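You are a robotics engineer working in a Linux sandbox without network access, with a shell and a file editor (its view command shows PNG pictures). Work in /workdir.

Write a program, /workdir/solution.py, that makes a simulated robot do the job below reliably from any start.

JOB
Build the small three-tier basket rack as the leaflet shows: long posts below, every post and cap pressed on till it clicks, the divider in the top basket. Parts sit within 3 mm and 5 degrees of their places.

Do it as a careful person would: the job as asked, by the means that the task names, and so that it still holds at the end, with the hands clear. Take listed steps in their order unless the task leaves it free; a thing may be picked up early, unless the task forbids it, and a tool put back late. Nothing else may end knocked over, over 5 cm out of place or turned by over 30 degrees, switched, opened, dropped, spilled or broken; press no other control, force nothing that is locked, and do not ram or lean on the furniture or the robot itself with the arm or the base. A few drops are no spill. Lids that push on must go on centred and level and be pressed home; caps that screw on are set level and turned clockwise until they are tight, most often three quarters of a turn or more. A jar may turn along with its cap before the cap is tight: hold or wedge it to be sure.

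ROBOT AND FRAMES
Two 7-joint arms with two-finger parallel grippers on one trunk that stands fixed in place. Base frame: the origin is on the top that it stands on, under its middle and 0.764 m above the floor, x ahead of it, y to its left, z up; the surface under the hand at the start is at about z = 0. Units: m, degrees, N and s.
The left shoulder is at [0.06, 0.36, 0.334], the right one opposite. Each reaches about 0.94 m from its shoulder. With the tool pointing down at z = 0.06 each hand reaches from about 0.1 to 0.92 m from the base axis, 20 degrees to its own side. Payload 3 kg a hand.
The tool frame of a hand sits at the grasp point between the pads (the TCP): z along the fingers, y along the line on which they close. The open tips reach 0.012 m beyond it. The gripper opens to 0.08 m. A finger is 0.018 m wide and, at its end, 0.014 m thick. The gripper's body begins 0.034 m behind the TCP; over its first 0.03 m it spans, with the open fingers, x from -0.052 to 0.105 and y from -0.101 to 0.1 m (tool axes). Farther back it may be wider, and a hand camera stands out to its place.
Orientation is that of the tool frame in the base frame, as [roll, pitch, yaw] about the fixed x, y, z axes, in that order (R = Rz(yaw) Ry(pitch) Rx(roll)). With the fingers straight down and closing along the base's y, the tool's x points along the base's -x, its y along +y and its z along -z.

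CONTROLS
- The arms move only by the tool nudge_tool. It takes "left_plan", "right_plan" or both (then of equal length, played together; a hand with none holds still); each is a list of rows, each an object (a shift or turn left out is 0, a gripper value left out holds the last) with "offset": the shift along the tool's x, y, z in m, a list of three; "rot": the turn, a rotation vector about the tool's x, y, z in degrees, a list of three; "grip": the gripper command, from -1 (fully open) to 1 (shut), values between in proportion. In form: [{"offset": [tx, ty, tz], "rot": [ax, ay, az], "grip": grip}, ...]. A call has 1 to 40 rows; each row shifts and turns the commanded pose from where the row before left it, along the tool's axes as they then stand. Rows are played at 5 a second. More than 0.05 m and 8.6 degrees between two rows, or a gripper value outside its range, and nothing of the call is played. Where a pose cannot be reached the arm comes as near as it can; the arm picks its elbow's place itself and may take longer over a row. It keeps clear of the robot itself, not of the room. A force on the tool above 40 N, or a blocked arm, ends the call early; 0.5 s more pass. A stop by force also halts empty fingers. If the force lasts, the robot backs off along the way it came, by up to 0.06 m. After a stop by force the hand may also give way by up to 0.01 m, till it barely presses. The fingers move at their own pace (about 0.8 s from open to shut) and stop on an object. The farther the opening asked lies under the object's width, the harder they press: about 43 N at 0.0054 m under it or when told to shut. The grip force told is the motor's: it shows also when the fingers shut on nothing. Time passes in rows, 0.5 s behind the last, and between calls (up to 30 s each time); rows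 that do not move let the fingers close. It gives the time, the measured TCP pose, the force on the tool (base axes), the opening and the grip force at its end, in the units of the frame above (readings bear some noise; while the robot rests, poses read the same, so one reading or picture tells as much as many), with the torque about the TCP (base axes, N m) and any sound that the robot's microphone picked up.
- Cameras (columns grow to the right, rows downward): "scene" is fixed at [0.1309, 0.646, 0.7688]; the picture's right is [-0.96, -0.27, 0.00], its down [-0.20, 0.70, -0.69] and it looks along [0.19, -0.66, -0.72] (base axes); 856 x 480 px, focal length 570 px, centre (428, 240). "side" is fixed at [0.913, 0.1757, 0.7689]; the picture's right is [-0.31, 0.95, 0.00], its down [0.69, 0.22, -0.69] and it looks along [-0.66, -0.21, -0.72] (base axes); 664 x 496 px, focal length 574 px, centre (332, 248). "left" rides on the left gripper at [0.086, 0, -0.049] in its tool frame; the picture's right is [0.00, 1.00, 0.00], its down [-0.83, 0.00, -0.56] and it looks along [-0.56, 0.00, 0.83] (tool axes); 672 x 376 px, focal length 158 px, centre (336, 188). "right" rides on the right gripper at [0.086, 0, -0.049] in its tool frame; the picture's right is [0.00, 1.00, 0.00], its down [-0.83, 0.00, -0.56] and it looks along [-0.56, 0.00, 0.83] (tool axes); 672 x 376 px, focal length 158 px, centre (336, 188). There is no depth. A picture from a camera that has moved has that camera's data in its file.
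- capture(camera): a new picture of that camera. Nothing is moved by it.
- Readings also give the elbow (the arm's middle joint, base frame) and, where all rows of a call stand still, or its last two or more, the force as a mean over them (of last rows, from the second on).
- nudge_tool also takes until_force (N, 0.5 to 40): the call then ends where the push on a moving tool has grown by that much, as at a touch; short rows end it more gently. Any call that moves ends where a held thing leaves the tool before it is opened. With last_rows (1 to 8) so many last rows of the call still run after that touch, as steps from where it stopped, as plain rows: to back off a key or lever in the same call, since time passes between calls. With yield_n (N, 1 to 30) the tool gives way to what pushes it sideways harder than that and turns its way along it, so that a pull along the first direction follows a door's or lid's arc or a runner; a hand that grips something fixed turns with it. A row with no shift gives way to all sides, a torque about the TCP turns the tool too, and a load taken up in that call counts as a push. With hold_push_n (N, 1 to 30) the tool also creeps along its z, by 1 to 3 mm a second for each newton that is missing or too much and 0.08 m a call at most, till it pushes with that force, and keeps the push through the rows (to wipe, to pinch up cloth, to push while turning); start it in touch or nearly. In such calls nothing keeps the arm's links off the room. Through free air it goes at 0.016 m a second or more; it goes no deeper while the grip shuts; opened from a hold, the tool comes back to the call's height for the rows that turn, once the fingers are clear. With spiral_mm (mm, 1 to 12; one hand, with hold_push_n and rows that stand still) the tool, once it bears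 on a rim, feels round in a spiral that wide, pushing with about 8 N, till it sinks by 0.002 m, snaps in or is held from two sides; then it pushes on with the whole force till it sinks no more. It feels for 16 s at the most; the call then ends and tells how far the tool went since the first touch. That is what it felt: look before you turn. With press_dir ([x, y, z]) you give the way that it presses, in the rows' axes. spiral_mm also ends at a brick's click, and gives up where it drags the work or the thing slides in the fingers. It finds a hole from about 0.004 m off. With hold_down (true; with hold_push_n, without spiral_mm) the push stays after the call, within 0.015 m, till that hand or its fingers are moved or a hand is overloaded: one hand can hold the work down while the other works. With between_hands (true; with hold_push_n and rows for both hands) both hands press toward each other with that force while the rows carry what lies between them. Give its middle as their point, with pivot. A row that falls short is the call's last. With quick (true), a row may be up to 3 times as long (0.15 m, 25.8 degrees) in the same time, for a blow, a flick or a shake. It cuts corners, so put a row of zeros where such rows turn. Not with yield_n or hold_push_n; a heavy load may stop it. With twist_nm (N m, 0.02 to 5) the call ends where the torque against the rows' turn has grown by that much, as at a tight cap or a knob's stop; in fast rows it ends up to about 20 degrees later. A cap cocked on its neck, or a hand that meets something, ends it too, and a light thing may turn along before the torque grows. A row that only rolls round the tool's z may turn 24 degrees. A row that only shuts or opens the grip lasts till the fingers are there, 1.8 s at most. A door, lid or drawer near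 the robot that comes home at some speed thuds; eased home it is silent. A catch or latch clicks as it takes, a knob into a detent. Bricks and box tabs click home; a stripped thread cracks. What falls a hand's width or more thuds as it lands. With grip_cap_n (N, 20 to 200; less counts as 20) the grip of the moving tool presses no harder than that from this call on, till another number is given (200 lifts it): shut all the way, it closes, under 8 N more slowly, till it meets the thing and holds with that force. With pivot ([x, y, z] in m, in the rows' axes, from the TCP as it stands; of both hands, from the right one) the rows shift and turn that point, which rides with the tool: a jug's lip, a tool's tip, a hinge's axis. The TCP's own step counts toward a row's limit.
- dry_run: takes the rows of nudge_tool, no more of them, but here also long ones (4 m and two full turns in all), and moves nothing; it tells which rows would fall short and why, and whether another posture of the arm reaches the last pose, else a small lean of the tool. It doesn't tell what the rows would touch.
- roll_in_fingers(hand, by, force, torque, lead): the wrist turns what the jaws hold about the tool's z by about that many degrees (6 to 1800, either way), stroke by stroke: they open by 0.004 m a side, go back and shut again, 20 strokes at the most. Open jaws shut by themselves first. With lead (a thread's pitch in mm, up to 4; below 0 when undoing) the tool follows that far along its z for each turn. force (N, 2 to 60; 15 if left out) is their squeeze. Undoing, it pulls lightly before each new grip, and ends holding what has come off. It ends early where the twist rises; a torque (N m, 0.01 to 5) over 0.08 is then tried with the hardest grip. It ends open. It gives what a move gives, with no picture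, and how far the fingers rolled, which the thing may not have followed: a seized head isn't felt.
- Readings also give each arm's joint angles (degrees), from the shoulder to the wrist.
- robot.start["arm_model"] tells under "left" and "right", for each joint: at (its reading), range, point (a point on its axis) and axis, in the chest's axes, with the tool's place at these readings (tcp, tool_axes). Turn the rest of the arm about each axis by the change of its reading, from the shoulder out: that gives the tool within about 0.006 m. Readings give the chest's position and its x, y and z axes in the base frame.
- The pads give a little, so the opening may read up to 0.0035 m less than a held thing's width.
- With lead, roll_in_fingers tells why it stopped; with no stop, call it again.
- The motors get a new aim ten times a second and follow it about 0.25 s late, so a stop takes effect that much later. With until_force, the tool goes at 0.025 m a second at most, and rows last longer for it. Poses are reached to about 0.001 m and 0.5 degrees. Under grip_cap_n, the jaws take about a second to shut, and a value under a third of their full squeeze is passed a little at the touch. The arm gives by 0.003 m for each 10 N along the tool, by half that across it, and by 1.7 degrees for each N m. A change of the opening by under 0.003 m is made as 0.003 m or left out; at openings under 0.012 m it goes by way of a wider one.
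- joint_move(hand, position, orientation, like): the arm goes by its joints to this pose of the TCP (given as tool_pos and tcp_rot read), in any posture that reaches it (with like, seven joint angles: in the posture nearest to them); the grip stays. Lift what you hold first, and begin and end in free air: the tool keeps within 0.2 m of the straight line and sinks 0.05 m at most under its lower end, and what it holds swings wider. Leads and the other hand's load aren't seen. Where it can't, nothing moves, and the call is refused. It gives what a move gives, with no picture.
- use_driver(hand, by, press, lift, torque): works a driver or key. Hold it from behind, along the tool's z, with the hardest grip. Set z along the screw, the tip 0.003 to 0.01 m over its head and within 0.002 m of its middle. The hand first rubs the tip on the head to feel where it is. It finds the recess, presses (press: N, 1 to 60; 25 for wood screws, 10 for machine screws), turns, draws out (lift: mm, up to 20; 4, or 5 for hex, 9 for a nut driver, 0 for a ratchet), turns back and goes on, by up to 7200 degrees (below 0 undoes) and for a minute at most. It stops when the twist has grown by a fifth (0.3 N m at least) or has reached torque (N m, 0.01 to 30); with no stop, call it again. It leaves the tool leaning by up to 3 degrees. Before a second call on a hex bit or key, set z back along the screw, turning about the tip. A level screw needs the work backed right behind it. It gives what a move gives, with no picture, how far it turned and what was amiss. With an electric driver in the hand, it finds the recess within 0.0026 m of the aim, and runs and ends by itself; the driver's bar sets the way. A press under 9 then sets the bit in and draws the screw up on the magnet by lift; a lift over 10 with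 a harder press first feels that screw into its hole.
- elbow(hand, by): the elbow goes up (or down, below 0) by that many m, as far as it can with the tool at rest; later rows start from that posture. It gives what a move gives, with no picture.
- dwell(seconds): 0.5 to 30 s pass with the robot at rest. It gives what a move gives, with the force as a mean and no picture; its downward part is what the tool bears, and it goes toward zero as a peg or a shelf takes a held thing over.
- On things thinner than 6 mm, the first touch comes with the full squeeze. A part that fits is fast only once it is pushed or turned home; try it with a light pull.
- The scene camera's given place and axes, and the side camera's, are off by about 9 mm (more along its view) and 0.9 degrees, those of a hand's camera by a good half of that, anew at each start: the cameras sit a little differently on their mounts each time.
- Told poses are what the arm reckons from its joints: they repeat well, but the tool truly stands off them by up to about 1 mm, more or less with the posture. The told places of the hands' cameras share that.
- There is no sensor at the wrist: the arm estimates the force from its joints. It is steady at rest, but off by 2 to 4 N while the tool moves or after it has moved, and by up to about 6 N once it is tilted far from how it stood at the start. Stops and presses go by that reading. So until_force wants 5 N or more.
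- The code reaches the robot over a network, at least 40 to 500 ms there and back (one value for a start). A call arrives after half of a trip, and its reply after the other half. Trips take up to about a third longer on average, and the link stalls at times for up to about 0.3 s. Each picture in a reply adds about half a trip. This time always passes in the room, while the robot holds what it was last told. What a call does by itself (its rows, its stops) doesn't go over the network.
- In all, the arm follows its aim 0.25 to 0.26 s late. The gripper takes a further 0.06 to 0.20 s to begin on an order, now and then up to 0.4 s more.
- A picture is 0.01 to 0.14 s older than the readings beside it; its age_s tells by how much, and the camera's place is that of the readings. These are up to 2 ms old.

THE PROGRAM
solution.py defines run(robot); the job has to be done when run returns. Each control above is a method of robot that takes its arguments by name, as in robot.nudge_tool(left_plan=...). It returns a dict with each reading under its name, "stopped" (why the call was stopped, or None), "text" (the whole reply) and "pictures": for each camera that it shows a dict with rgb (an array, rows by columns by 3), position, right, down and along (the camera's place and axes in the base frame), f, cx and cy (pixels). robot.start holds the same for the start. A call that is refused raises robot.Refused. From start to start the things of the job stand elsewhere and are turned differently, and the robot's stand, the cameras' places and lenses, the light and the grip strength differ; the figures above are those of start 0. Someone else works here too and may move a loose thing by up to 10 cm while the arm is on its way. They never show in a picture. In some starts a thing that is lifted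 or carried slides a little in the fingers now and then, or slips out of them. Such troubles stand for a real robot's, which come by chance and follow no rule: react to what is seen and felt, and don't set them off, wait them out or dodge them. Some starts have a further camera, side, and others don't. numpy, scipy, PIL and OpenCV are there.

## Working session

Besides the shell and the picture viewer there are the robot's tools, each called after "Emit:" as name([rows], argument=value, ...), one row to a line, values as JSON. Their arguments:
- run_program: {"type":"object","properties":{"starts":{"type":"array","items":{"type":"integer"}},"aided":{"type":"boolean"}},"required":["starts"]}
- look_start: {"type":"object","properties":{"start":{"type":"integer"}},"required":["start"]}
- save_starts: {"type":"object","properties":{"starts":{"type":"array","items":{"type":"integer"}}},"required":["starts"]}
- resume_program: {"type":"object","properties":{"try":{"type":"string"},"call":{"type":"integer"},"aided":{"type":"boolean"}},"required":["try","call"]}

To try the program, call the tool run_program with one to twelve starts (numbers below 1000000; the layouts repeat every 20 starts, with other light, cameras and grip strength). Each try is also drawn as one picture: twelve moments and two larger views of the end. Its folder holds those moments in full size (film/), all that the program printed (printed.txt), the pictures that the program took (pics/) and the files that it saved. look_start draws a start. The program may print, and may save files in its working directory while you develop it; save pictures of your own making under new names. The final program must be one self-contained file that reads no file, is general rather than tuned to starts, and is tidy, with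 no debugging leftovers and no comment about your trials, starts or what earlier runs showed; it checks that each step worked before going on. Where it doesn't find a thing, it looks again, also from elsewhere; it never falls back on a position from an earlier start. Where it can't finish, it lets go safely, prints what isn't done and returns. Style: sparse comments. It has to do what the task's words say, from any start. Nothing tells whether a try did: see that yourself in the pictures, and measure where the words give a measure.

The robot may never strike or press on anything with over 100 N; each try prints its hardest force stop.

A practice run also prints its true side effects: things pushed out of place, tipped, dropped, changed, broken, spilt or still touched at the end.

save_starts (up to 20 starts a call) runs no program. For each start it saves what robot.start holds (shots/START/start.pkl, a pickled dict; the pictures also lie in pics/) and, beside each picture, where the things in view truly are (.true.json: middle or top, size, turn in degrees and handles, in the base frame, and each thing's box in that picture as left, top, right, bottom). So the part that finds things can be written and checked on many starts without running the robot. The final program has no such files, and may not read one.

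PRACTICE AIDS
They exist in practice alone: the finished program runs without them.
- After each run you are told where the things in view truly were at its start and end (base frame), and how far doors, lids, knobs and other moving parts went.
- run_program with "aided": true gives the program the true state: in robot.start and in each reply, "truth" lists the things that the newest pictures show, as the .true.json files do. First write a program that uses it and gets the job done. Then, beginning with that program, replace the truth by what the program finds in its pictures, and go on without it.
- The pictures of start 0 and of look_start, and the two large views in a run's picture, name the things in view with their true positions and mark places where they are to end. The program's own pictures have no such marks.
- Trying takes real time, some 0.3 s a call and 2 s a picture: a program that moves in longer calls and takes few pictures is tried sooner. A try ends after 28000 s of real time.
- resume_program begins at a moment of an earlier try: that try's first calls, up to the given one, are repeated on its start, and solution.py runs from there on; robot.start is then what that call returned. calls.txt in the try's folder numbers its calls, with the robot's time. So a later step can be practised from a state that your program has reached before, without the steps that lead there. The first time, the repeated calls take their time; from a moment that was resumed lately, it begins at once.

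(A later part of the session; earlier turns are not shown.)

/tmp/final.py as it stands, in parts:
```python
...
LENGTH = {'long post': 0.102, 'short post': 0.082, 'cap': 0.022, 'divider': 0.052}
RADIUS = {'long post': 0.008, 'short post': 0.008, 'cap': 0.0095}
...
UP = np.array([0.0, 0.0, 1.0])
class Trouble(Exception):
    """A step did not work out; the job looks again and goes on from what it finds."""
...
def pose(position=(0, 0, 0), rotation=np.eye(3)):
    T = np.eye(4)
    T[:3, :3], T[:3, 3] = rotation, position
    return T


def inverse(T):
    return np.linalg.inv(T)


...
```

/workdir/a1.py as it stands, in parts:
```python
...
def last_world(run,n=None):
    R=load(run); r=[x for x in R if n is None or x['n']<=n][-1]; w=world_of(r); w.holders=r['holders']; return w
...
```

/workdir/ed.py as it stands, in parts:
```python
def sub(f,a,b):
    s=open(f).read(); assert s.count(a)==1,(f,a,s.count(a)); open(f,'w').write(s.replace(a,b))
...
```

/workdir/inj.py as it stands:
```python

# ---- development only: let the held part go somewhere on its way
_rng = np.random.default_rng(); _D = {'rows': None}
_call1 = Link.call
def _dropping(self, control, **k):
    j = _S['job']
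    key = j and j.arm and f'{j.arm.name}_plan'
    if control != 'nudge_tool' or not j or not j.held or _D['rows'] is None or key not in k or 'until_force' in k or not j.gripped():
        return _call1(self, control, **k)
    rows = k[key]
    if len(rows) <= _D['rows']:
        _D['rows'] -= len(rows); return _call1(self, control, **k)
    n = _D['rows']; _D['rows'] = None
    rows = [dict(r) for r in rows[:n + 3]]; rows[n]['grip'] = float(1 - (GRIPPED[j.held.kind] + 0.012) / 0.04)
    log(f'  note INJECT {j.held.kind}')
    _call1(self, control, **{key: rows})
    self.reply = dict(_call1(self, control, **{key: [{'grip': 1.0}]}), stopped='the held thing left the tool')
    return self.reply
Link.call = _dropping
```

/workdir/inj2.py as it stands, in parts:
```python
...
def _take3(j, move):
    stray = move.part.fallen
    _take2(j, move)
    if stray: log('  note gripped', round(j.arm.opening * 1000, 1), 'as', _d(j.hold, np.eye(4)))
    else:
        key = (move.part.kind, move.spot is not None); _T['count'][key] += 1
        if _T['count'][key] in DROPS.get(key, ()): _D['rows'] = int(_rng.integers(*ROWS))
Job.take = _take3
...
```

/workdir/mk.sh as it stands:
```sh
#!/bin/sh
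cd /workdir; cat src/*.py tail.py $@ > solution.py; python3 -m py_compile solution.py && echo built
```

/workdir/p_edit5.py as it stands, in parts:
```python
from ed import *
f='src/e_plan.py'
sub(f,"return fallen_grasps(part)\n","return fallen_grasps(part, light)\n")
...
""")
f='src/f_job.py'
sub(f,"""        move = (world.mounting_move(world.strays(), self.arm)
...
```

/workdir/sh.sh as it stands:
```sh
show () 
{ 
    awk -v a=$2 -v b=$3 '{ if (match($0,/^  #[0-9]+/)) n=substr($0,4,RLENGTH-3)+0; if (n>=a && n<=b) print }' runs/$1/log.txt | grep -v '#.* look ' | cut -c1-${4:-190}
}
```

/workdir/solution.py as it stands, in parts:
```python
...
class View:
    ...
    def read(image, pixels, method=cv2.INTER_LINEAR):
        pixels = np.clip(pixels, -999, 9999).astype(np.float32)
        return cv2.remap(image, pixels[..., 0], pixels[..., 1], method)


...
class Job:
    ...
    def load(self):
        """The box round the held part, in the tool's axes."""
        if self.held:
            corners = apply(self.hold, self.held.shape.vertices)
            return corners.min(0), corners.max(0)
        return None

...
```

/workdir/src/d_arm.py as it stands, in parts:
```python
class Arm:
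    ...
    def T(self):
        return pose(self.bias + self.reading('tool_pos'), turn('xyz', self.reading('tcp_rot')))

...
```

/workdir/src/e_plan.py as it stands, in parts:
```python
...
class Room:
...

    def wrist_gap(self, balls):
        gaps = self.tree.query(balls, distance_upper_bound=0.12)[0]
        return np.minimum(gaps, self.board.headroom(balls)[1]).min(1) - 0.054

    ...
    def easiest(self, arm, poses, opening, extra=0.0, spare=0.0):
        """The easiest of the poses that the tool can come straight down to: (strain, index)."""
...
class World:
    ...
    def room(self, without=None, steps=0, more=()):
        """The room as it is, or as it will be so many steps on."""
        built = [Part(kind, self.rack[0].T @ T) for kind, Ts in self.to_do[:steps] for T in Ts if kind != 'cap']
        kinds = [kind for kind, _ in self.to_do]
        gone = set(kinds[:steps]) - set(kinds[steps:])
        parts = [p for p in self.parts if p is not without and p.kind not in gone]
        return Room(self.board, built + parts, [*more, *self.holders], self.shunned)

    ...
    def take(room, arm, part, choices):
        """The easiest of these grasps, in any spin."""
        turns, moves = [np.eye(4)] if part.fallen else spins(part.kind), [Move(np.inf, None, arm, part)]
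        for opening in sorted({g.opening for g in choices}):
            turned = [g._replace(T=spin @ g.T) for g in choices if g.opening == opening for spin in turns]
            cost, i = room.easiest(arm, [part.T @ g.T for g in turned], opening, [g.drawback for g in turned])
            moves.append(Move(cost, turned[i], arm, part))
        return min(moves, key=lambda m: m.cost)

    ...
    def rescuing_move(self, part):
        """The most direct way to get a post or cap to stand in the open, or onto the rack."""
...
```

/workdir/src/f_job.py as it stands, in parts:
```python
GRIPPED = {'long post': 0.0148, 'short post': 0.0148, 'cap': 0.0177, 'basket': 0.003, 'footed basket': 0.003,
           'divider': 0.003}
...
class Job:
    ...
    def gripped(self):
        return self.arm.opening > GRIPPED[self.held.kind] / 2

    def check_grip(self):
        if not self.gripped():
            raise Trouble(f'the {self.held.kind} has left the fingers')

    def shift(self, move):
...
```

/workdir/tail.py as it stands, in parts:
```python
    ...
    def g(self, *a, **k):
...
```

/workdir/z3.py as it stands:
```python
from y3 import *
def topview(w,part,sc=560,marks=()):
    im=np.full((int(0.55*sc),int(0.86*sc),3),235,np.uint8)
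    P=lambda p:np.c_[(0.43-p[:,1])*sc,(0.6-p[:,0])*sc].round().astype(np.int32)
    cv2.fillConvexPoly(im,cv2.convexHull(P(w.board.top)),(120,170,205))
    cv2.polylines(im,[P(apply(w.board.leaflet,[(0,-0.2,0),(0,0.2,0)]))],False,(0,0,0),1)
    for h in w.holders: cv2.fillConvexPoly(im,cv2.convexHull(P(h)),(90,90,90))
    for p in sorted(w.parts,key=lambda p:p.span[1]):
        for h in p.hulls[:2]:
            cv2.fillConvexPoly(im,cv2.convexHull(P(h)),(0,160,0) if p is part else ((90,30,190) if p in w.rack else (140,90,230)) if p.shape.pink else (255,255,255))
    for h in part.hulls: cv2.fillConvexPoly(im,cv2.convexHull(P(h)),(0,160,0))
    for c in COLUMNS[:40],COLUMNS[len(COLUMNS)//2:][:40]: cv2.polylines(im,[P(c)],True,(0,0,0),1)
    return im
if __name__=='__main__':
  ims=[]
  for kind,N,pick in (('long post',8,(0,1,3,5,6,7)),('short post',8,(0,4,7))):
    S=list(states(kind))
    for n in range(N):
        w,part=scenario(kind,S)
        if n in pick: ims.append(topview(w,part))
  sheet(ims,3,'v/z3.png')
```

```bash
cd /workdir && . ./sh.sh; show 024_start63 120 150 230; ls runs/024_start63 runs/024_start63/film; sed -n '132,142p' runs/024_start63/calls.txt | cut -c1-200
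```

```text
  #120 t193 r9 [364.9 -66.3 179.3] F[-1.4 -1.  -1.4] w80.0  [ 38  -6   6 151   1  34 -47] 
  #122 t196 r9 [364.9 -66.3 179.2] F[ 0.6 -0.8 -0.1] w80.0  [  42   -6    2  151    0   34 -106] 
  #123 t197 rjoint_move [364.9 -66.3 179.2] F[ 0.6 -1.4  0.1] w80.0  [  34   -6   10  151    2   34 -107] 
  #124 t199 r9 [365.7 -66.3 180.2] F[-0.2  0.1 -0.4] w80.0  [  38   -6    6  151    1   34 -167] 
update 
  rack [310.2  20.4  59.8] 90.0 lean 0.4 share 0.85 views 3
find 
  parts [('basket', [411, 267, 32], 0), ('basket', [410, -225, 32], 0), ('divider', [450, -40, 36], 0), ('short post', [260, -144, 51], 0), ('short post', [260, -195, 51], 0), ('long post', [260, 235, 60], 0), ('cap', [468, 8, 21]
  note lies [('cap', [429, -62, 20], 0), ('long post', [446, -86, 18], 90)]
  truth cap est [428.9 -61.6  20.3] axis [-0.  0.  1.] true [428. -62.  20.] {'yaw': 138.0, 'tilt': 0}
  truth long post est [446.3 -85.7  17.5] axis [ 0.95 -0.31 -0.  ] true [446. -86.  17.] {'yaw': -108.0, 'tilt': 90}
  planned in 2 s
take long post [446.3 -85.7  17.5] right cost 12.3 yaw 122 pitch -0 lean 90 open 48
  #126 t209 r13 [449.3 -86.4 136.6] F[-0.9 -1.3 -0.7] w48.1  [ 33   8   2 142   0  30 -86] 
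  #127 t210 r4 [448.8 -86.3  51.3] F[ 0.6  0.3 -1.6] w48.1   
  truth est [445.1 -85.8  17.6] axis [ 0.95 -0.31 -0.  ] true [446. -86.  17.] {'yaw': -108.0, 'tilt': 90}
  #129 t212 r1 [448.1 -86.7  42.9] F[-1.5 -0.3 -1.2] w48.1   
  #130 t214 r5 [447.8 -86.6  26.8] F[ 0.3 -1.7 -0.5] w48.1 u9  
  #131 t215 r1 [447.8 -86.8  26.7] F[ 0.2 -1.5 -1.2] w14.4   
  #132 t216 r3 [447.1 -86.8  56.8] F[ 1.3 -0.4 -0.8] w14.4   
  sight hold change [ 0.1 -0.1  0.5  0.   1.3 -0.3]
  note gripped 14.4 as [-53.6  -0.1   9.7  10.2  90.4   9.6]
mount 
  #134 t218 r5 [447.9 -86.1 178.6] F[ 1.8 -0.7 -0.2] w14.4   
  #135 t222 r12 [423.2 -82.6 178.9] F[-1.1 -1.  -0.6] w14.4  [ 36  12   5 126 -12  69 -15] 
  #136 t225 r12 [400.5 -79.5 178.5] F[-0.8 -1.1 -1.7] w14.4  [ 32  24  -3 112  22  95  17] 
  #137 t227 r10 [380.  -76.4 178.5] F[ 1.6 -1.  -2.3] w14.4  [ 22  20  -5 131  60  92  24] 
  #138 t229 r6 [369.1 -74.8 178.4] F[ 2.4  0.7 -0.8] w14.4   
  #139 t231 rjoint_move [368.6 -74.8 178.2] F[ 2.1 -0.7 -2.6] w14.4  [ 45  20 -31 147  90  99  16] 
  #140 t232 r3 [368.7 -75.4 141.1] F[ 1.8  0.6 -1.4] w14.4   
  sight hold change [4.7 0.1 9.7 0.  8.6 0.2]
  rack [310.3  20.7  60.2] 87.8 lean 0.0 share 0.09 views 1
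TROUBLE in mount: the rack is no longer where it was
back_off 
  #142 t234 r4 [368.  -74.9 181.4] F[ 1.6 -1.  -2.2] w14.4   
survey 
  #143 t236 r7 [368.9 -74.4 209.4] F[ 1.2 -2.2 -2.8] w14.4   
  #144 t238 rjoint_move [369.  -74.5 209.3] F[ 1.1 -2.2 -2.8] w14.4  [ 54   0 -31 146  63  69  37] 
  #145 t240 r7 [368.6 -75.  237. ] F[-0.6 -0.6 -1.3] w14.4   
  #146 t242 rjoint_move [368.4 -75.  236.8] F[-1.3 -2.5 -2.3] w14.4  [ 35 -10  -1 145  31  55  56] 
  #147 t243 r6 [368.5 -74.6 259.4] F[ 0.7  0.5 -1.8] w14.4   
  sight hold change [-1.1  0.4 -4.2 -0.  -2.6 -0.2]
  #149 t246 r9 [368.3 -74.5 259.1] F[-0.7 -1.3 -1.3] w14.4  [ 38 -16   4 148   2  48  12] 
  #150 t249 r9 [368.1 -74.2 259.4] F[-0.8  0.4 -0.5] w14.4  [ 45 -16  -3 148  -1  48 -46] 
runs/024_start63:
calls.txt
film
film.png
log.txt
pics
printed.txt
snaps.pkl
solution.py

runs/024_start63/film:
00_0s.png
01_23s.png
02_40s.png
03_68s.png
04_94s.png
05_120s.png
06_142s.png
07_193s.png
08_249s.png
09_336s.png
10_394s.png
11_481s.png
132 216.0 s nudge_tool
133 216.2 s capture
134 218.4 s nudge_tool
135 221.5 s nudge_tool
136 224.6 s nudge_tool
137 227.3 s nudge_tool
138 229.1 s nudge_tool
139 230.8 s joint_move
140 232.0 s nudge_tool
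141 232.2 s capture
142 234.2 s nudge_tool
```

```bash
cd /workdir && ls runs/024_start63/pics | tail -45 | tr '\n' ' '; cat runs/024_start63/printed.txt | head -30; python3 - <<'E'
from PIL import Image
a=Image.open('runs/024_start63/film/07_193s.png');b=Image.open('runs/024_start63/film/08_249s.png');print(a.size)
m=Image.new('RGB',(a.width,a.height*2));m.paste(a,(0,0));m.paste(b,(0,a.height));m.save('v/t.png')
E
```

```text
143_right.png 147_right.json 147_right.png 151_right.json 151_right.png 155_right.json 155_right.png 160_right.json 160_right.png 169_right.json 169_right.png 177_right.json 177_right.png 183_right.json 183_right.png 188_right.json 188_right.png 201_right.json 201_right.png 207_right.json 207_right.png 214_right.json 214_right.png 222_right.json 222_right.png 239_right.json 239_right.png 251_right.json 251_right.png 254_right.json 254_right.png 259_right.json 259_right.png 263_right.json 263_right.png 278_right.json 278_right.png 285_right.json 285_right.png 291_right.json 291_right.png 298_right.json 298_right.png 304_right.json 304_right.png Looking again: right arm: the held thing left the tool.
Looking again: the rack is no longer where it was.
Looking again: the hand met something on its way down.
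Looking again: the right arm falls short.
  if not self.play(self.between(self.aim, goal) + [goal], **options):
           ~~~~~~~~~^^^^^^^^^^^^^^^^^^^^^^^^^^^^^^^^^^^^^^^^^^^^^^^^^^
  File "solution.py", line 850, in play
    reply = self.link.call('nudge_tool', **{f'{self.name}_plan': rows}, **options)
  File "solution.py", line 2181, in _dropping
    return _call1(self, control, **k)
  File "solution.py", line 2084, in call
    if r['time'] > _S.get('limit', 2000): raise RuntimeError('development time limit')
                                          ^^^^^^^^^^^^^^^^^^^^^^^^^^^^^^^^^^^^^^^^^^^^
RuntimeError: development time limit

cpu 75 calls 265
(640, 400)
```

View /workdir/v/t.png

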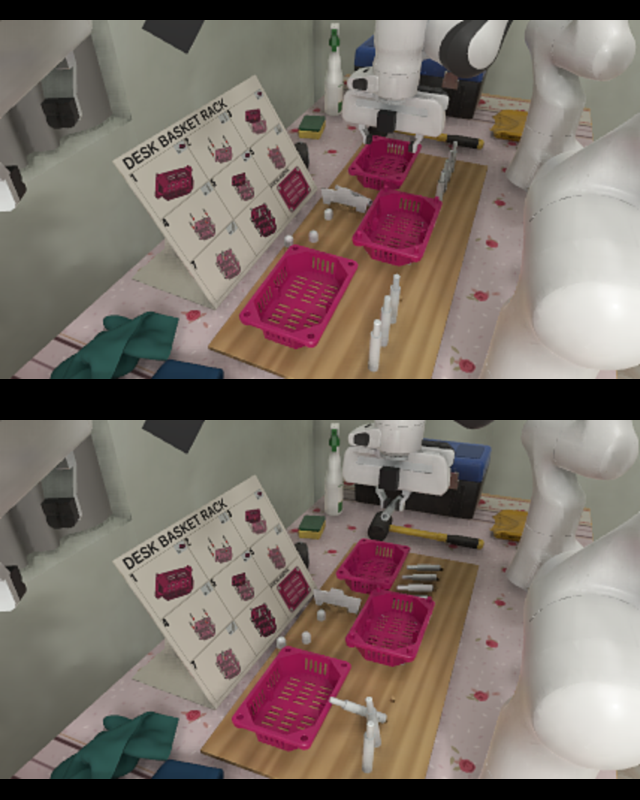

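```bash
cd /workdir && ls runs/024_start63/pics | grep png | tr '\n' ' '; python3 - <<'E'
from PIL import Image
import glob
fs=['135','143','147']
import os
ims=[Image.open(f) for f in sorted(glob.glob('runs/024_start63/pics/1[34]*_right.png'))][-3:]
m=Image.new('RGB',(672,376*len(ims)))
for i,a in enumerate(ims): m.paste(a,(0,376*i))
m.save('v/t.png')
E
```

```text
000_left.png 000_right.png 000_scene.png 000_side.png 019_left.png 022_left.png 026_left.png 032_left.png 040_left.png 047_left.png 049_left.png 055_left.png 061_left.png 066_left.png 070_left.png 087_right.png 095_right.png 102_right.png 108_right.png 113_right.png 116_right.png 119_right.png 122_right.png 127_right.png 143_right.png 147_right.png 151_right.png 155_right.png 160_right.png 169_right.png 177_right.png 183_right.png 188_right.png 201_right.png 207_right.png 214_right.png 222_right.png 239_right.png 251_right.png 254_right.png 259_right.png 263_right.png 278_right.png 285_right.png 291_right.png 298_right.png 304_right.png 
```

View /workdir/v/t.png

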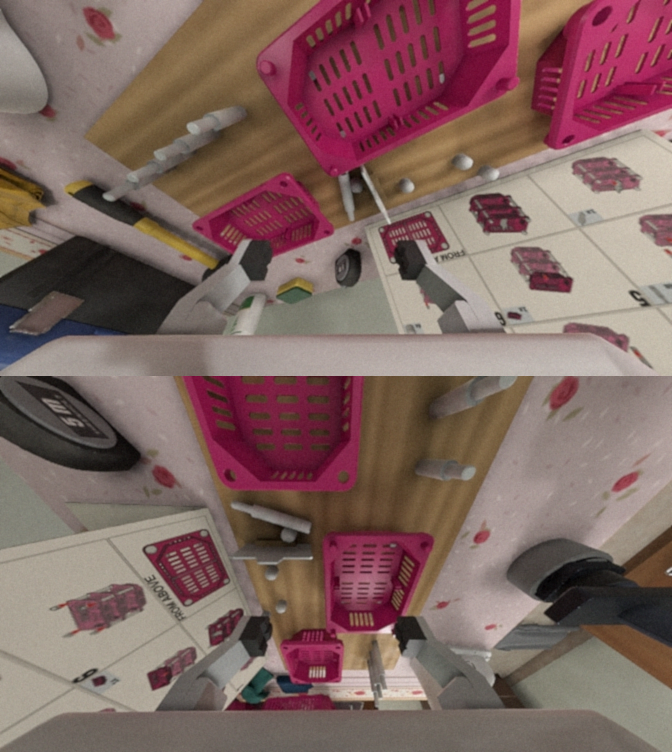

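```bash
cd /workdir && python3 - <<'E'
from PIL import Image
import glob
caps=[int(l.split()[0]) for l in open('runs/024_start63/calls.txt') if 'capture' in l]
fs=sorted(f for f in glob.glob('runs/024_start63/pics/*.png') if '/000_' not in f)
d=dict(zip(caps,fs)); print(len(caps),len(fs),d[133],d[141],d[148])
m=Image.new('RGB',(672,376*2))
for i,n in enumerate((141,148)): m.paste(Image.open(d[n]),(0,376*i))
m.save('v/t.png')
E
```

```text
43 43 runs/024_start63/pics/160_right.png runs/024_start63/pics/169_right.png runs/024_start63/pics/177_right.png
```

View /workdir/v/t.png

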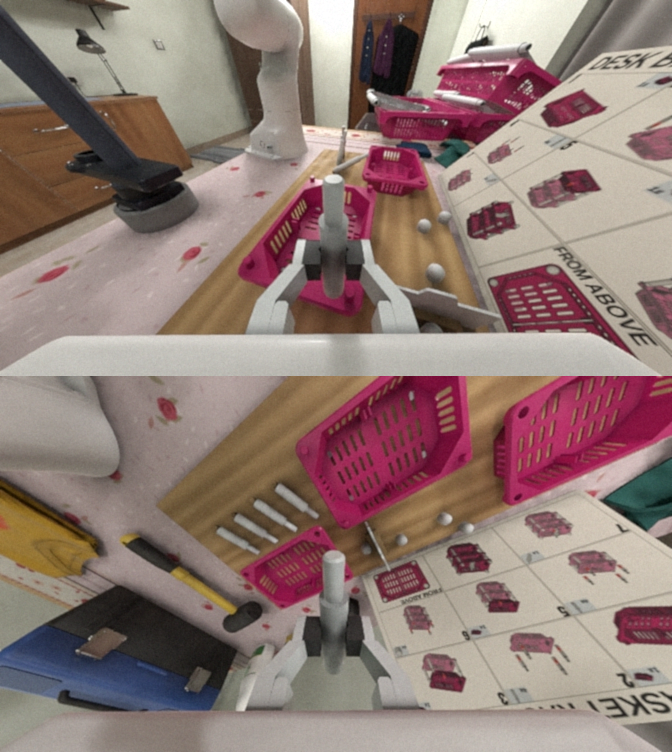

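```bash
cd /workdir && python3 - <<'E'
from PIL import Image
import numpy as np, pickle
a=np.array(Image.open('runs/024_start63/film/07_193s.png').convert('L'));b=np.array(Image.open('runs/024_start63/film/08_249s.png').convert('L'))
Image.fromarray(np.dstack([a,b,b])).resize((1280,800)).save('v/t.png')
f=open('runs/024_start63/snaps.pkl','rb')
import sys; sys.argv=['x','0']
recs=[]
exec(open('runs/024_start63/solution.py').read().split('# ---- development logging')[0])
while True:
    try: recs.append(pickle.load(f))
    except EOFError: break
for r in recs:
    if r['n'] in (133,141,148) and r['truth']:
        print(r['n'],r['tag'],[(t['name'],[round(x*1000) for x in t.get('centre',t.get('top',[0]))]) for t in r['truth']])
E
```

```text
133 sight [('small footed basket', [323, 27, 41]), ('small basket', [419, 274, 32]), ('small basket', [425, -217, 37]), ('basket divider', [464, -30, 35]), ('long post', [447, -88, 48]), ('long post', [313, 260, 39]), ('long post', [277, 295, 61]), ('long post', [267, 341, 60]), ('short post', [322, -121, 17]), ('short post', [322, -171, 17]), ('short post', [323, -221, 17]), ('short post', [325, -271, 17]), ('post cap', [518, 134, 20]), ('post cap', [465, -53, 20]), ('post cap', [479, 100, 20]), ('post cap', [481, 17, 20])]
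133 take [('small footed basket', [323, 27, 41]), ('small basket', [419, 274, 32]), ('small basket', [425, -217, 37]), ('basket divider', [464, -30, 35]), ('long post', [447, -88, 48]), ('long post', [313, 260, 39]), ('long post', [277, 295, 61]), ('long post', [267, 341, 60]), ('short post', [322, -121, 17]), ('short post', [322, -171, 17]), ('short post', [323, -221, 17]), ('short post', [325, -271, 17]), ('post cap', [518, 134, 20]), ('post cap', [465, -53, 20]), ('post cap', [479, 100, 20]), ('post cap', [481, 17, 20])]
141 sight [('small footed basket', [323, 27, 41]), ('small basket', [419, 274, 32]), ('small basket', [432, -199, 32]), ('basket divider', [464, -30, 35]), ('long post', [366, -67, 142]), ('long post', [313, 260, 39]), ('long post', [277, 295, 61]), ('long post', [268, 341, 60]), ('short post', [322, -121, 17]), ('short post', [322, -171, 17]), ('short post', [323, -221, 17]), ('short post', [325, -271, 17]), ('post cap', [518, 134, 20]), ('post cap', [465, -53, 20]), ('post cap', [479, 100, 20]), ('post cap', [481, 17, 20])]
141 mount trouble [('small footed basket', [323, 27, 41]), ('small basket', [419, 274, 32]), ('small basket', [432, -199, 32]), ('basket divider', [464, -30, 35]), ('long post', [366, -67, 142]), ('long post', [313, 260, 39]), ('long post', [277, 295, 61]), ('long post', [268, 341, 60]), ('short post', [322, -121, 17]), ('short post', [322, -171, 17]), ('short post', [323, -221, 17]), ('short post', [325, -271, 17]), ('post cap', [518, 134, 20]), ('post cap', [465, -53, 20]), ('post cap', [479, 100, 20]), ('post cap', [481, 17, 20])]
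141 back_off [('small footed basket', [323, 27, 41]), ('small basket', [419, 274, 32]), ('small basket', [432, -199, 32]), ('basket divider', [464, -30, 35]), ('long post', [366, -67, 142]), ('long post', [313, 260, 39]), ('long post', [277, 295, 61]), ('long post', [268, 341, 60]), ('short post', [322, -121, 17]), ('short post', [322, -171, 17]), ('short post', [323, -221, 17]), ('short post', [325, -271, 17]), ('post cap', [518, 134, 20]), ('post cap', [465, -53, 20]), ('post cap', [479, 100, 20]), ('post cap', [481, 17, 20])]
148 sight [('small footed basket', [323, 27, 41]), ('small basket', [419, 274, 32]), ('small basket', [432, -199, 32]), ('basket divider', [464, -30, 35]), ('long post', [368, -75, 250]), ('long post', [313, 260, 39]), ('long post', [277, 295, 61]), ('long post', [268, 341, 60]), ('short post', [322, -121, 17]), ('short post', [322, -171, 17]), ('short post', [323, -221, 17]), ('short post', [325, -271, 17]), ('post cap', [518, 134, 20]), ('post cap', [465, -53, 20]), ('post cap', [479, 100, 20]), ('post cap', [481, 17, 20])]
```

View /workdir/v/t.png

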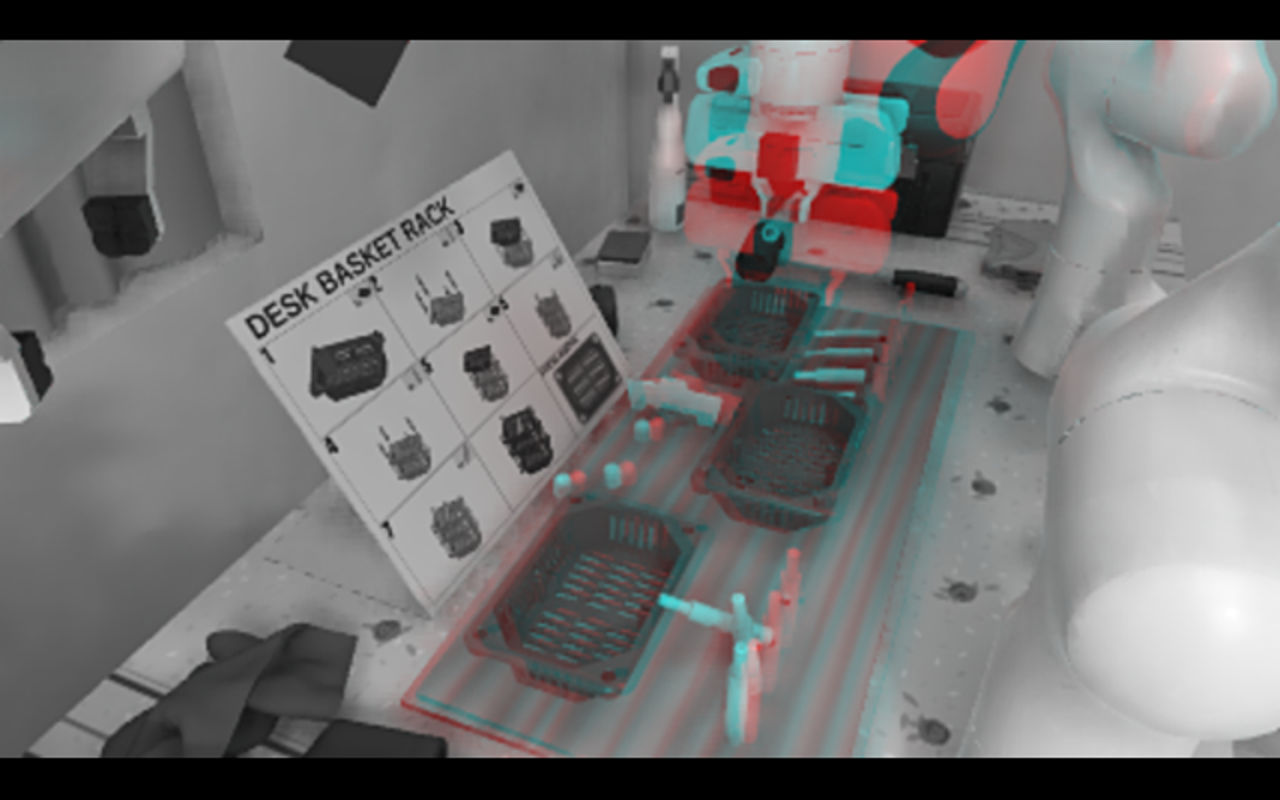

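```bash
cd /workdir && python3 - <<'E'
import numpy as np, pickle
f=open('runs/024_start63/snaps.pkl','rb')
recs=[]
exec(open('runs/024_start63/solution.py').read().split('# ---- development logging')[0])
while True:
    try: recs.append(pickle.load(f))
    except EOFError: break
seen=set()
for r in recs:
    if 100<r['n']<=133 and r['truth'] and r['n'] not in seen:
        seen.add(r['n'])
        print(r['n'],r['tag'],[(t['name'][-6:],[round(x*1000) for x in t.get('centre',t.get('top',[0]))],t.get('tilt')) for t in r['truth']])
E
python3 - <<'E'
from PIL import Image
m=Image.new('RGB',(672,376*2))
for i,n in enumerate((155,160)): m.paste(Image.open(f'/workdir/runs/024_start63/pics/{n}_right.png'),(0,376*i))
m.save('/workdir/v/t.png')
E
```

```text
104 take [('basket', [310, 20, 41], 0), ('basket', [410, 265, 32], 0), ('basket', [410, -225, 32], 0), ('ivider', [450, -40, 35], 0), ('g post', [260, 185, 60], 0), ('g post', [260, 235, 60], 0), ('g post', [260, 285, 60], 0), ('g post', [260, 335, 60], 0), ('t post', [260, -145, 50], 0), ('t post', [260, -195, 50], 0), ('t post', [260, -245, 50], 0), ('t post', [260, -295, 50], 0), ('st cap', [507, 124, 20], 0), ('st cap', [423, -68, 20], 0), ('st cap', [467, 91, 20], 0), ('st cap', [468, 8, 20], 0)]
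125 update [('basket', [310, 20, 41], 0), ('basket', [410, 265, 32], 0), ('basket', [410, -225, 32], 0), ('ivider', [450, -40, 35], 0), ('g post', [446, -86, 17], 90), ('g post', [260, 235, 60], 0), ('g post', [260, 285, 60], 0), ('g post', [260, 335, 60], 0), ('t post', [260, -145, 50], 0), ('t post', [260, -195, 50], 0), ('t post', [260, -245, 50], 0), ('t post', [260, -295, 50], 0), ('st cap', [507, 124, 20], 0), ('st cap', [428, -62, 20], 0), ('st cap', [467, 91, 20], 0), ('st cap', [468, 8, 20], 0)]
133 sight [('basket', [323, 27, 41], 0), ('basket', [419, 274, 32], 0), ('basket', [425, -217, 37], 4), ('ivider', [464, -30, 35], 0), ('g post', [447, -88, 48], 90), ('g post', [313, 260, 39], 63), ('g post', [277, 295, 61], 10), ('g post', [267, 341, 60], 0), ('t post', [322, -121, 17], 90), ('t post', [322, -171, 17], 90), ('t post', [323, -221, 17], 90), ('t post', [325, -271, 17], 90), ('st cap', [518, 134, 20], 0), ('st cap', [465, -53, 20], 0), ('st cap', [479, 100, 20], 0), ('st cap', [481, 17, 20], 0)]
```

View /workdir/v/t.png

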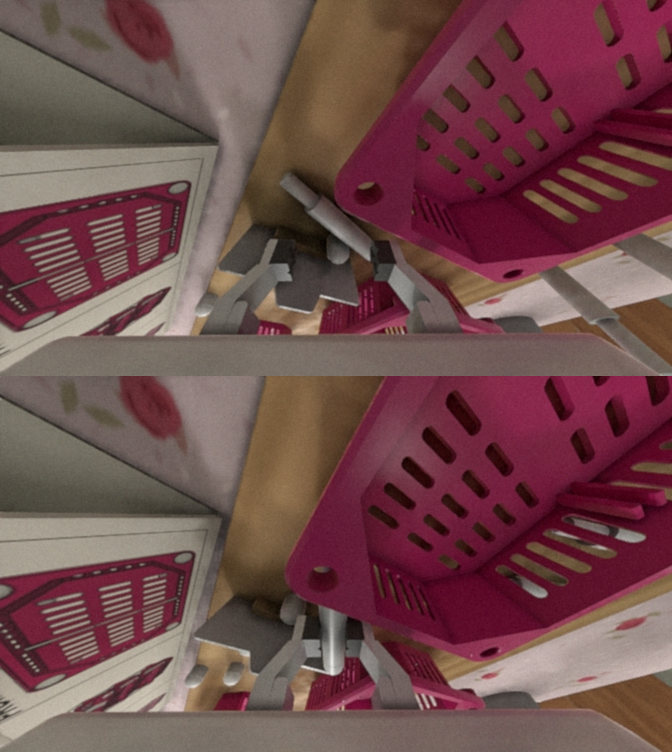

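```bash
cd /workdir && cat ed.py && cp -r src src_bak_ctx9 && python3 - <<'E'
from ed import *
sub('src/e_plan.py', '''    def wrist_gap(self, balls):''', '''    def swing_strain(self, part, poses):
        """Inf for the tool poses whose shutting jaws would swing a lying post into or under something."""
        if not (part.fallen and 'post' in part.kind):
            return 0.0
        foot, axis = part.T[:3, 3], part.T[:3, 2]
        swings = -poses[:, :3, 1] * (poses[:, :3, 1] @ axis)[:, None]
        heights = np.linspace(0, LENGTH[part.kind], 14)
        levers = heights - ((poses[:, :3, 3] - foot) @ axis)[:, None]
        swept = [foot + np.outer(heights, axis) + levers[..., None] * swings[:, None] * done + UP * lift
                 for done, lift in [(0.6, 0), *product([1.2], np.arange(0, 0.08, 0.01))]]
        gaps = self.tree.query(swept, distance_upper_bound=0.02)[0].min((0, 2)) - RADIUS[part.kind]
        return np.where((np.linalg.norm(swings, axis=1) > 0.2) & (gaps < 0.003), np.inf, 0.0)

    def wrist_gap(self, balls):''')
sub('src/e_plan.py', '''            cost, i = room.easiest(arm, [part.T @ g.T for g in turned], opening, [g.drawback for g in turned])
''', '''            poses = np.array([part.T @ g.T for g in turned])
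            cost, i = room.easiest(arm, poses, opening, np.array([g.drawback for g in turned]) + room.swing_strain(part, poses))
''')
sub('src/f_job.py', '''        if not self.gripped():
            raise Trouble(f'the {self.held.kind} has left the fingers')
''', '''        kind = self.held.kind
        if not self.gripped():
            raise Trouble(f'the {kind} has left the fingers')
        if 'post' in kind and self.arm.opening < GRIPPED[kind] - 0.003:
            slid = LENGTH[kind] - inverse(self.grasped)[2, 3]
            if slid > 0.001:
                self.hold = self.grasped = self.grasped @ pose(UP * -slid)
                self.errand = True
                raise Trouble(f'the {kind} has slid down to its spigot')
''')
E
cat a3.py | head -40; cat a1.py | head -40
```

```text
def sub(f,a,b):
    s=open(f).read(); assert s.count(a)==1,(f,a,s.count(a)); open(f,'w').write(s.replace(a,b))
def between(f,a,b,new):
    s=open(f).read(); assert s.count(a)==1,(f,a,s.count(a)); i=s.index(a); j=s.index(b,i+1) if b else len(s)
    open(f,'w').write(s[:i]+new+s[j:])
from a1 import *
class FA(Arm):
    T=property(lambda s:s.aim); opening=property(lambda s:s.op)
def job_of(w):
    j=Job.__new__(Job); j.world=w; j.helper=j.held=None
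    for a in w.arms: a.__class__=FA; a.aim=pose((0.40,0.62*a.side,0.5),pointing(30*a.side)); a.op=0.08
    return j
if __name__=='__main__':
 for run in ('023_start60','023_start63'):
  w=last_world(run); j=job_of(w); part=[p for p in w.loose if p.fallen and p.kind=='long post'][0]
  t=time.time(); m=w.rescuing_move(part); print(run,m.arm.name,m.cost,m.grasp.T[2,3],time.time()-t)
  for giver,side,pitch in product(w.arms,(0,180),(-25,0,30)):
    j=job_of(w)
    p=Part('long post',pose((0.32,0.2*giver.side,0.017),turn('z',90)@turn('y',90)))
    T=pose(apply(p.T,UP*0.031)+UP*0.005,pointing(90+side,pitch)); g=inverse(p.T)@T
    t=time.time()
    try: A=w.meeting(giver,part,g)
    except Trouble as e: print(giver.name,side,pitch,e); continue
    P=A@inverse(g); giver.op=0.015; m=w.taking_over(giver,A,part,P); B=P@m.grasp.T
    giver.aim=raised(T,0.03); j.arm=giver; j.held=part; j.hold=inverse(g); r1=j.route(giver,A,0.015); giver.aim=A
    was=part.T; part.T=P; j.arm,j.helper,j.held=m.arm,giver,None; r2=j.route(m.arm,raised(B,0.06),0.032); m.arm.aim=B; m.arm.op=0.015
    j.held=part; j.hold=inverse(m.grasp.T); giver.aim=A@pose(UP*-0.08); r3=j.route(giver,pose((0.40,0.62*giver.side,0.5),pointing(30*giver.side)),0.04); part.T=was
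    yp=lambda T:(round(np.degrees(np.arctan2(-T[0,1],T[1,1]))),round(np.degrees(np.arctan2(T[2,0],-T[2,2]))))
    print(giver.name,side,pitch,'A',(A[:3,3]*1000).round(),yp(A),giver.solve([A])[0][0].round(),'B',yp(B),round(m.cost,1),'lean',round(lean(P)),[r and len(r) for r in (r1,r2,r3)],f'{time.time()-t:.0f}s')
from z3 import *
def last_world(run,n=None):
    R=load(run); r=[x for x in R if n is None or x['n']<=n][-1]; w=world_of(r); w.holders=r['holders']; return w
if __name__=='__main__':
  ims=[]
  for run,n in (('023_start60',None),('023_start63',None),('023_start71',200)):
    w=last_world(run,n); part=[p for p in w.loose if p.fallen and p.kind=='long post'][0]
    room=w.room(part); print(run,part.middle*1000,part.T[:3,2],'roofs',room.roofs(part))
    A=w.takes(room,part,[g for g in grasps(part) if g.drawback<LYING]); B=w.takes(room,part,grasps(part,True))
    print([(m.arm.name,round(m.cost,1)) for m in A],[(m.arm.name,round(m.cost,1)) for m in B])
    for m in A+B:
        T=part.T@m.grasp.T; h=held_as(part.kind,m.grasp.T)
        print('  ',m.arm.name,'pitch',np.degrees(np.arcsin(T[2,0])).round(),'grasp z',m.grasp.T[2,3].round(3),'rest',lean(rest(part.kind,h)),w.free_spot(m.arm,part,m.grasp.T)[0])
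    for group in [[p] for p in w.loose if p.shape.pink]+[w.rack]:
        others=[p for p in w.parts if p not in group and p is not part]; R=Room(w.board,others,w.holders)
        print(group[0].kind,R.roofs(part),w.reach(R,part,grasps(part,True)).cost,len(w.slides(group)))
    ims.append(topview(w,part,700))
  sheet(ims,2,'v/a1.png')
```

```bash
cd /workdir && ./mk.sh && cat > b1.py <<'E'
from a1 import *
def desc(m):
    if not m: return None
    T=m.part.T@m.grasp.T
    return (m.part.kind,m.arm.name,round(m.cost,1),'yaw',round(np.degrees(np.arctan2(-T[0,1],T[1,1]))),'skew',round(abs(m.grasp.T[2,1]),2),'open',m.grasp.opening,None if m.spot is None else (m.spot[:3,3]*1000).round().tolist(),(m.part.middle*1000).round().tolist())
if __name__=='__main__':
  for run,n in (('024_start63',125),('023_start60',None),('023_start63',None),('023_start71',200)):
    w=last_world(run,n); part=[p for p in w.loose if p.fallen and p.kind=='long post'][0]
    t=time.time(); m=w.rescuing_move(part); print(run,desc(m),round(time.time()-t,1))
E
python3 b1.py 0; head -30 z2.py
```

```text
built
024_start63 ('long post', 'right', np.float64(2.9), 'yaw', 120, 'skew', np.float64(0.67), 'open', 0.0, [405.0, -47.0, 18.0], [446.0, -86.0, 18.0]) 17.4
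023_start60 ('footed basket', 'right', np.float64(1.0), 'yaw', 90, 'skew', np.float64(0.19), 'open', 0.038, [287.0, -19.0, 59.0], [310.0, 20.0, 43.0]) 18.6
023_start63 ('long post', 'right', np.float64(2.2), 'yaw', 35, 'skew', np.float64(0.64), 'open', np.float64(0.06), [234.0, 253.0, 18.0], [221.0, 204.0, 18.0]) 1.1
023_start71 ('long post', 'left', np.float64(0.8), 'yaw', -165, 'skew', np.float64(0.95), 'open', 0.0, [312.0, 52.0, 27.0], [285.0, 3.0, 27.0]) 11.8
from z3 import *
import time
def chain(w,part):
    out=[]; t=time.time(); T=lambda: [f'({time.time()-t:.0f}s)']
    for n in range(24):
        kind=w.to_do[0][0]; m=None
        if not part.fallen: return True,out+T()
        m=w.rescuing_move(part)
        if not m:
            if kind!=part.kind:
                while w.to_do[0][1]:
                    o=[p for p in w.loose if p.kind==kind]; w.attach(min(o,key=lambda p:abs(p.middle[1]-0.3)),w.to_do[0][1][0])
                w.to_do.pop(0); out.append('|'); continue
            o=[p for p in w.loose if p is not part and p.kind==kind]
            if not o: return False,out+T()
            out.append('.'); w.attach(min(o,key=lambda p:np.linalg.norm(p.middle-w.rack[0].middle)),w.to_do[0][1][0]); continue
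        tag=f"{m.arm.name[0]}{m.cost:.1f}p{np.degrees(np.arcsin((m.part.T@m.grasp.T)[2,0])):.0f}"
        if m.spot is None:
            h=held_as(part.kind,m.grasp.T); return True,out+[f'mount{np.degrees(np.arctan2(h[2,0],-h[2,2])):.0f}'+tag]+T()
        by=(m.spot-m.part.T)[:3,3]
        if m.part is not part:
            out.append(f"shift-{'rack' if m.part in w.rack else 'basket'}{(by[:2]*1000).round()}"+tag)
            for p in w.group(m.part): p.T=shifted(p.T,by)
        elif not m.grasp.opening: out.append('roll'+tag); part.T=shifted(part.T,by/2)
        else:
            out.append(f"{'stand%.0f'%lean(m.spot) if lean(m.spot)<45 else 'lay'}"+tag); m.part.T=settled(part,m.spot).T
    return False,out
if __name__=='__main__':
  ims=[]
  for kind in sys.argv[3:]:
```

```bash
cd /workdir && cat > cfg.py <<'E'
_other = _rng.choice(['short post', 'cap', 'divider'], p=[0.35, 0.35, 0.3])
DROPS = {('basket', False): (int(_rng.integers(1, 3)),), (str(_other), False): (1 if _other == 'divider' else int(_rng.integers(1, 5)),)}
ROWS = {'basket': (0, 30), 'short post': (0, 18), 'cap': (0, 20), 'divider': (0, 20), 'long post': (0, 16)}
FORCE = lambda j: None
STOP = lambda j: False
_S['limit'] = 2000
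E
sed -i "s/int(_rng.integers(\*ROWS))/int(_rng.integers(*ROWS[move.part.kind]))/" inj2.py && ./mk.sh inj.py inj2.py cfg.py && python3 chk.py
```

```text
built
unused local angles lathe
unused local half octagon
unused local rim __init__
unused local seat_stiffness fit
unused local front slide
unused local heights slide
unused local hulls unhidden
unused local masks unexplained
unused local backdrop unexplained
unused local space find_fallen
unused local others right_way_up
unused local back balls
unused local inward balls
unused local ball skin
unused local levers swing_strain
unused local gone room
unused local turns take
unused local sense takes
unused local middle fitting
unused local near fitting
unused local highest lifted
unused local far tour
unused local c genexpr
unused local here look_round
unused local across hover
unused local kind step
unused local b look
unused local t g
undefined experiment in run
undefined STATE in run
unused local w _choose2
unused globals ['Shape', '_log', '_views', 'force_shift']
unused methods []
unknown attrs ['_replace', 'cost', 'grasp']
```

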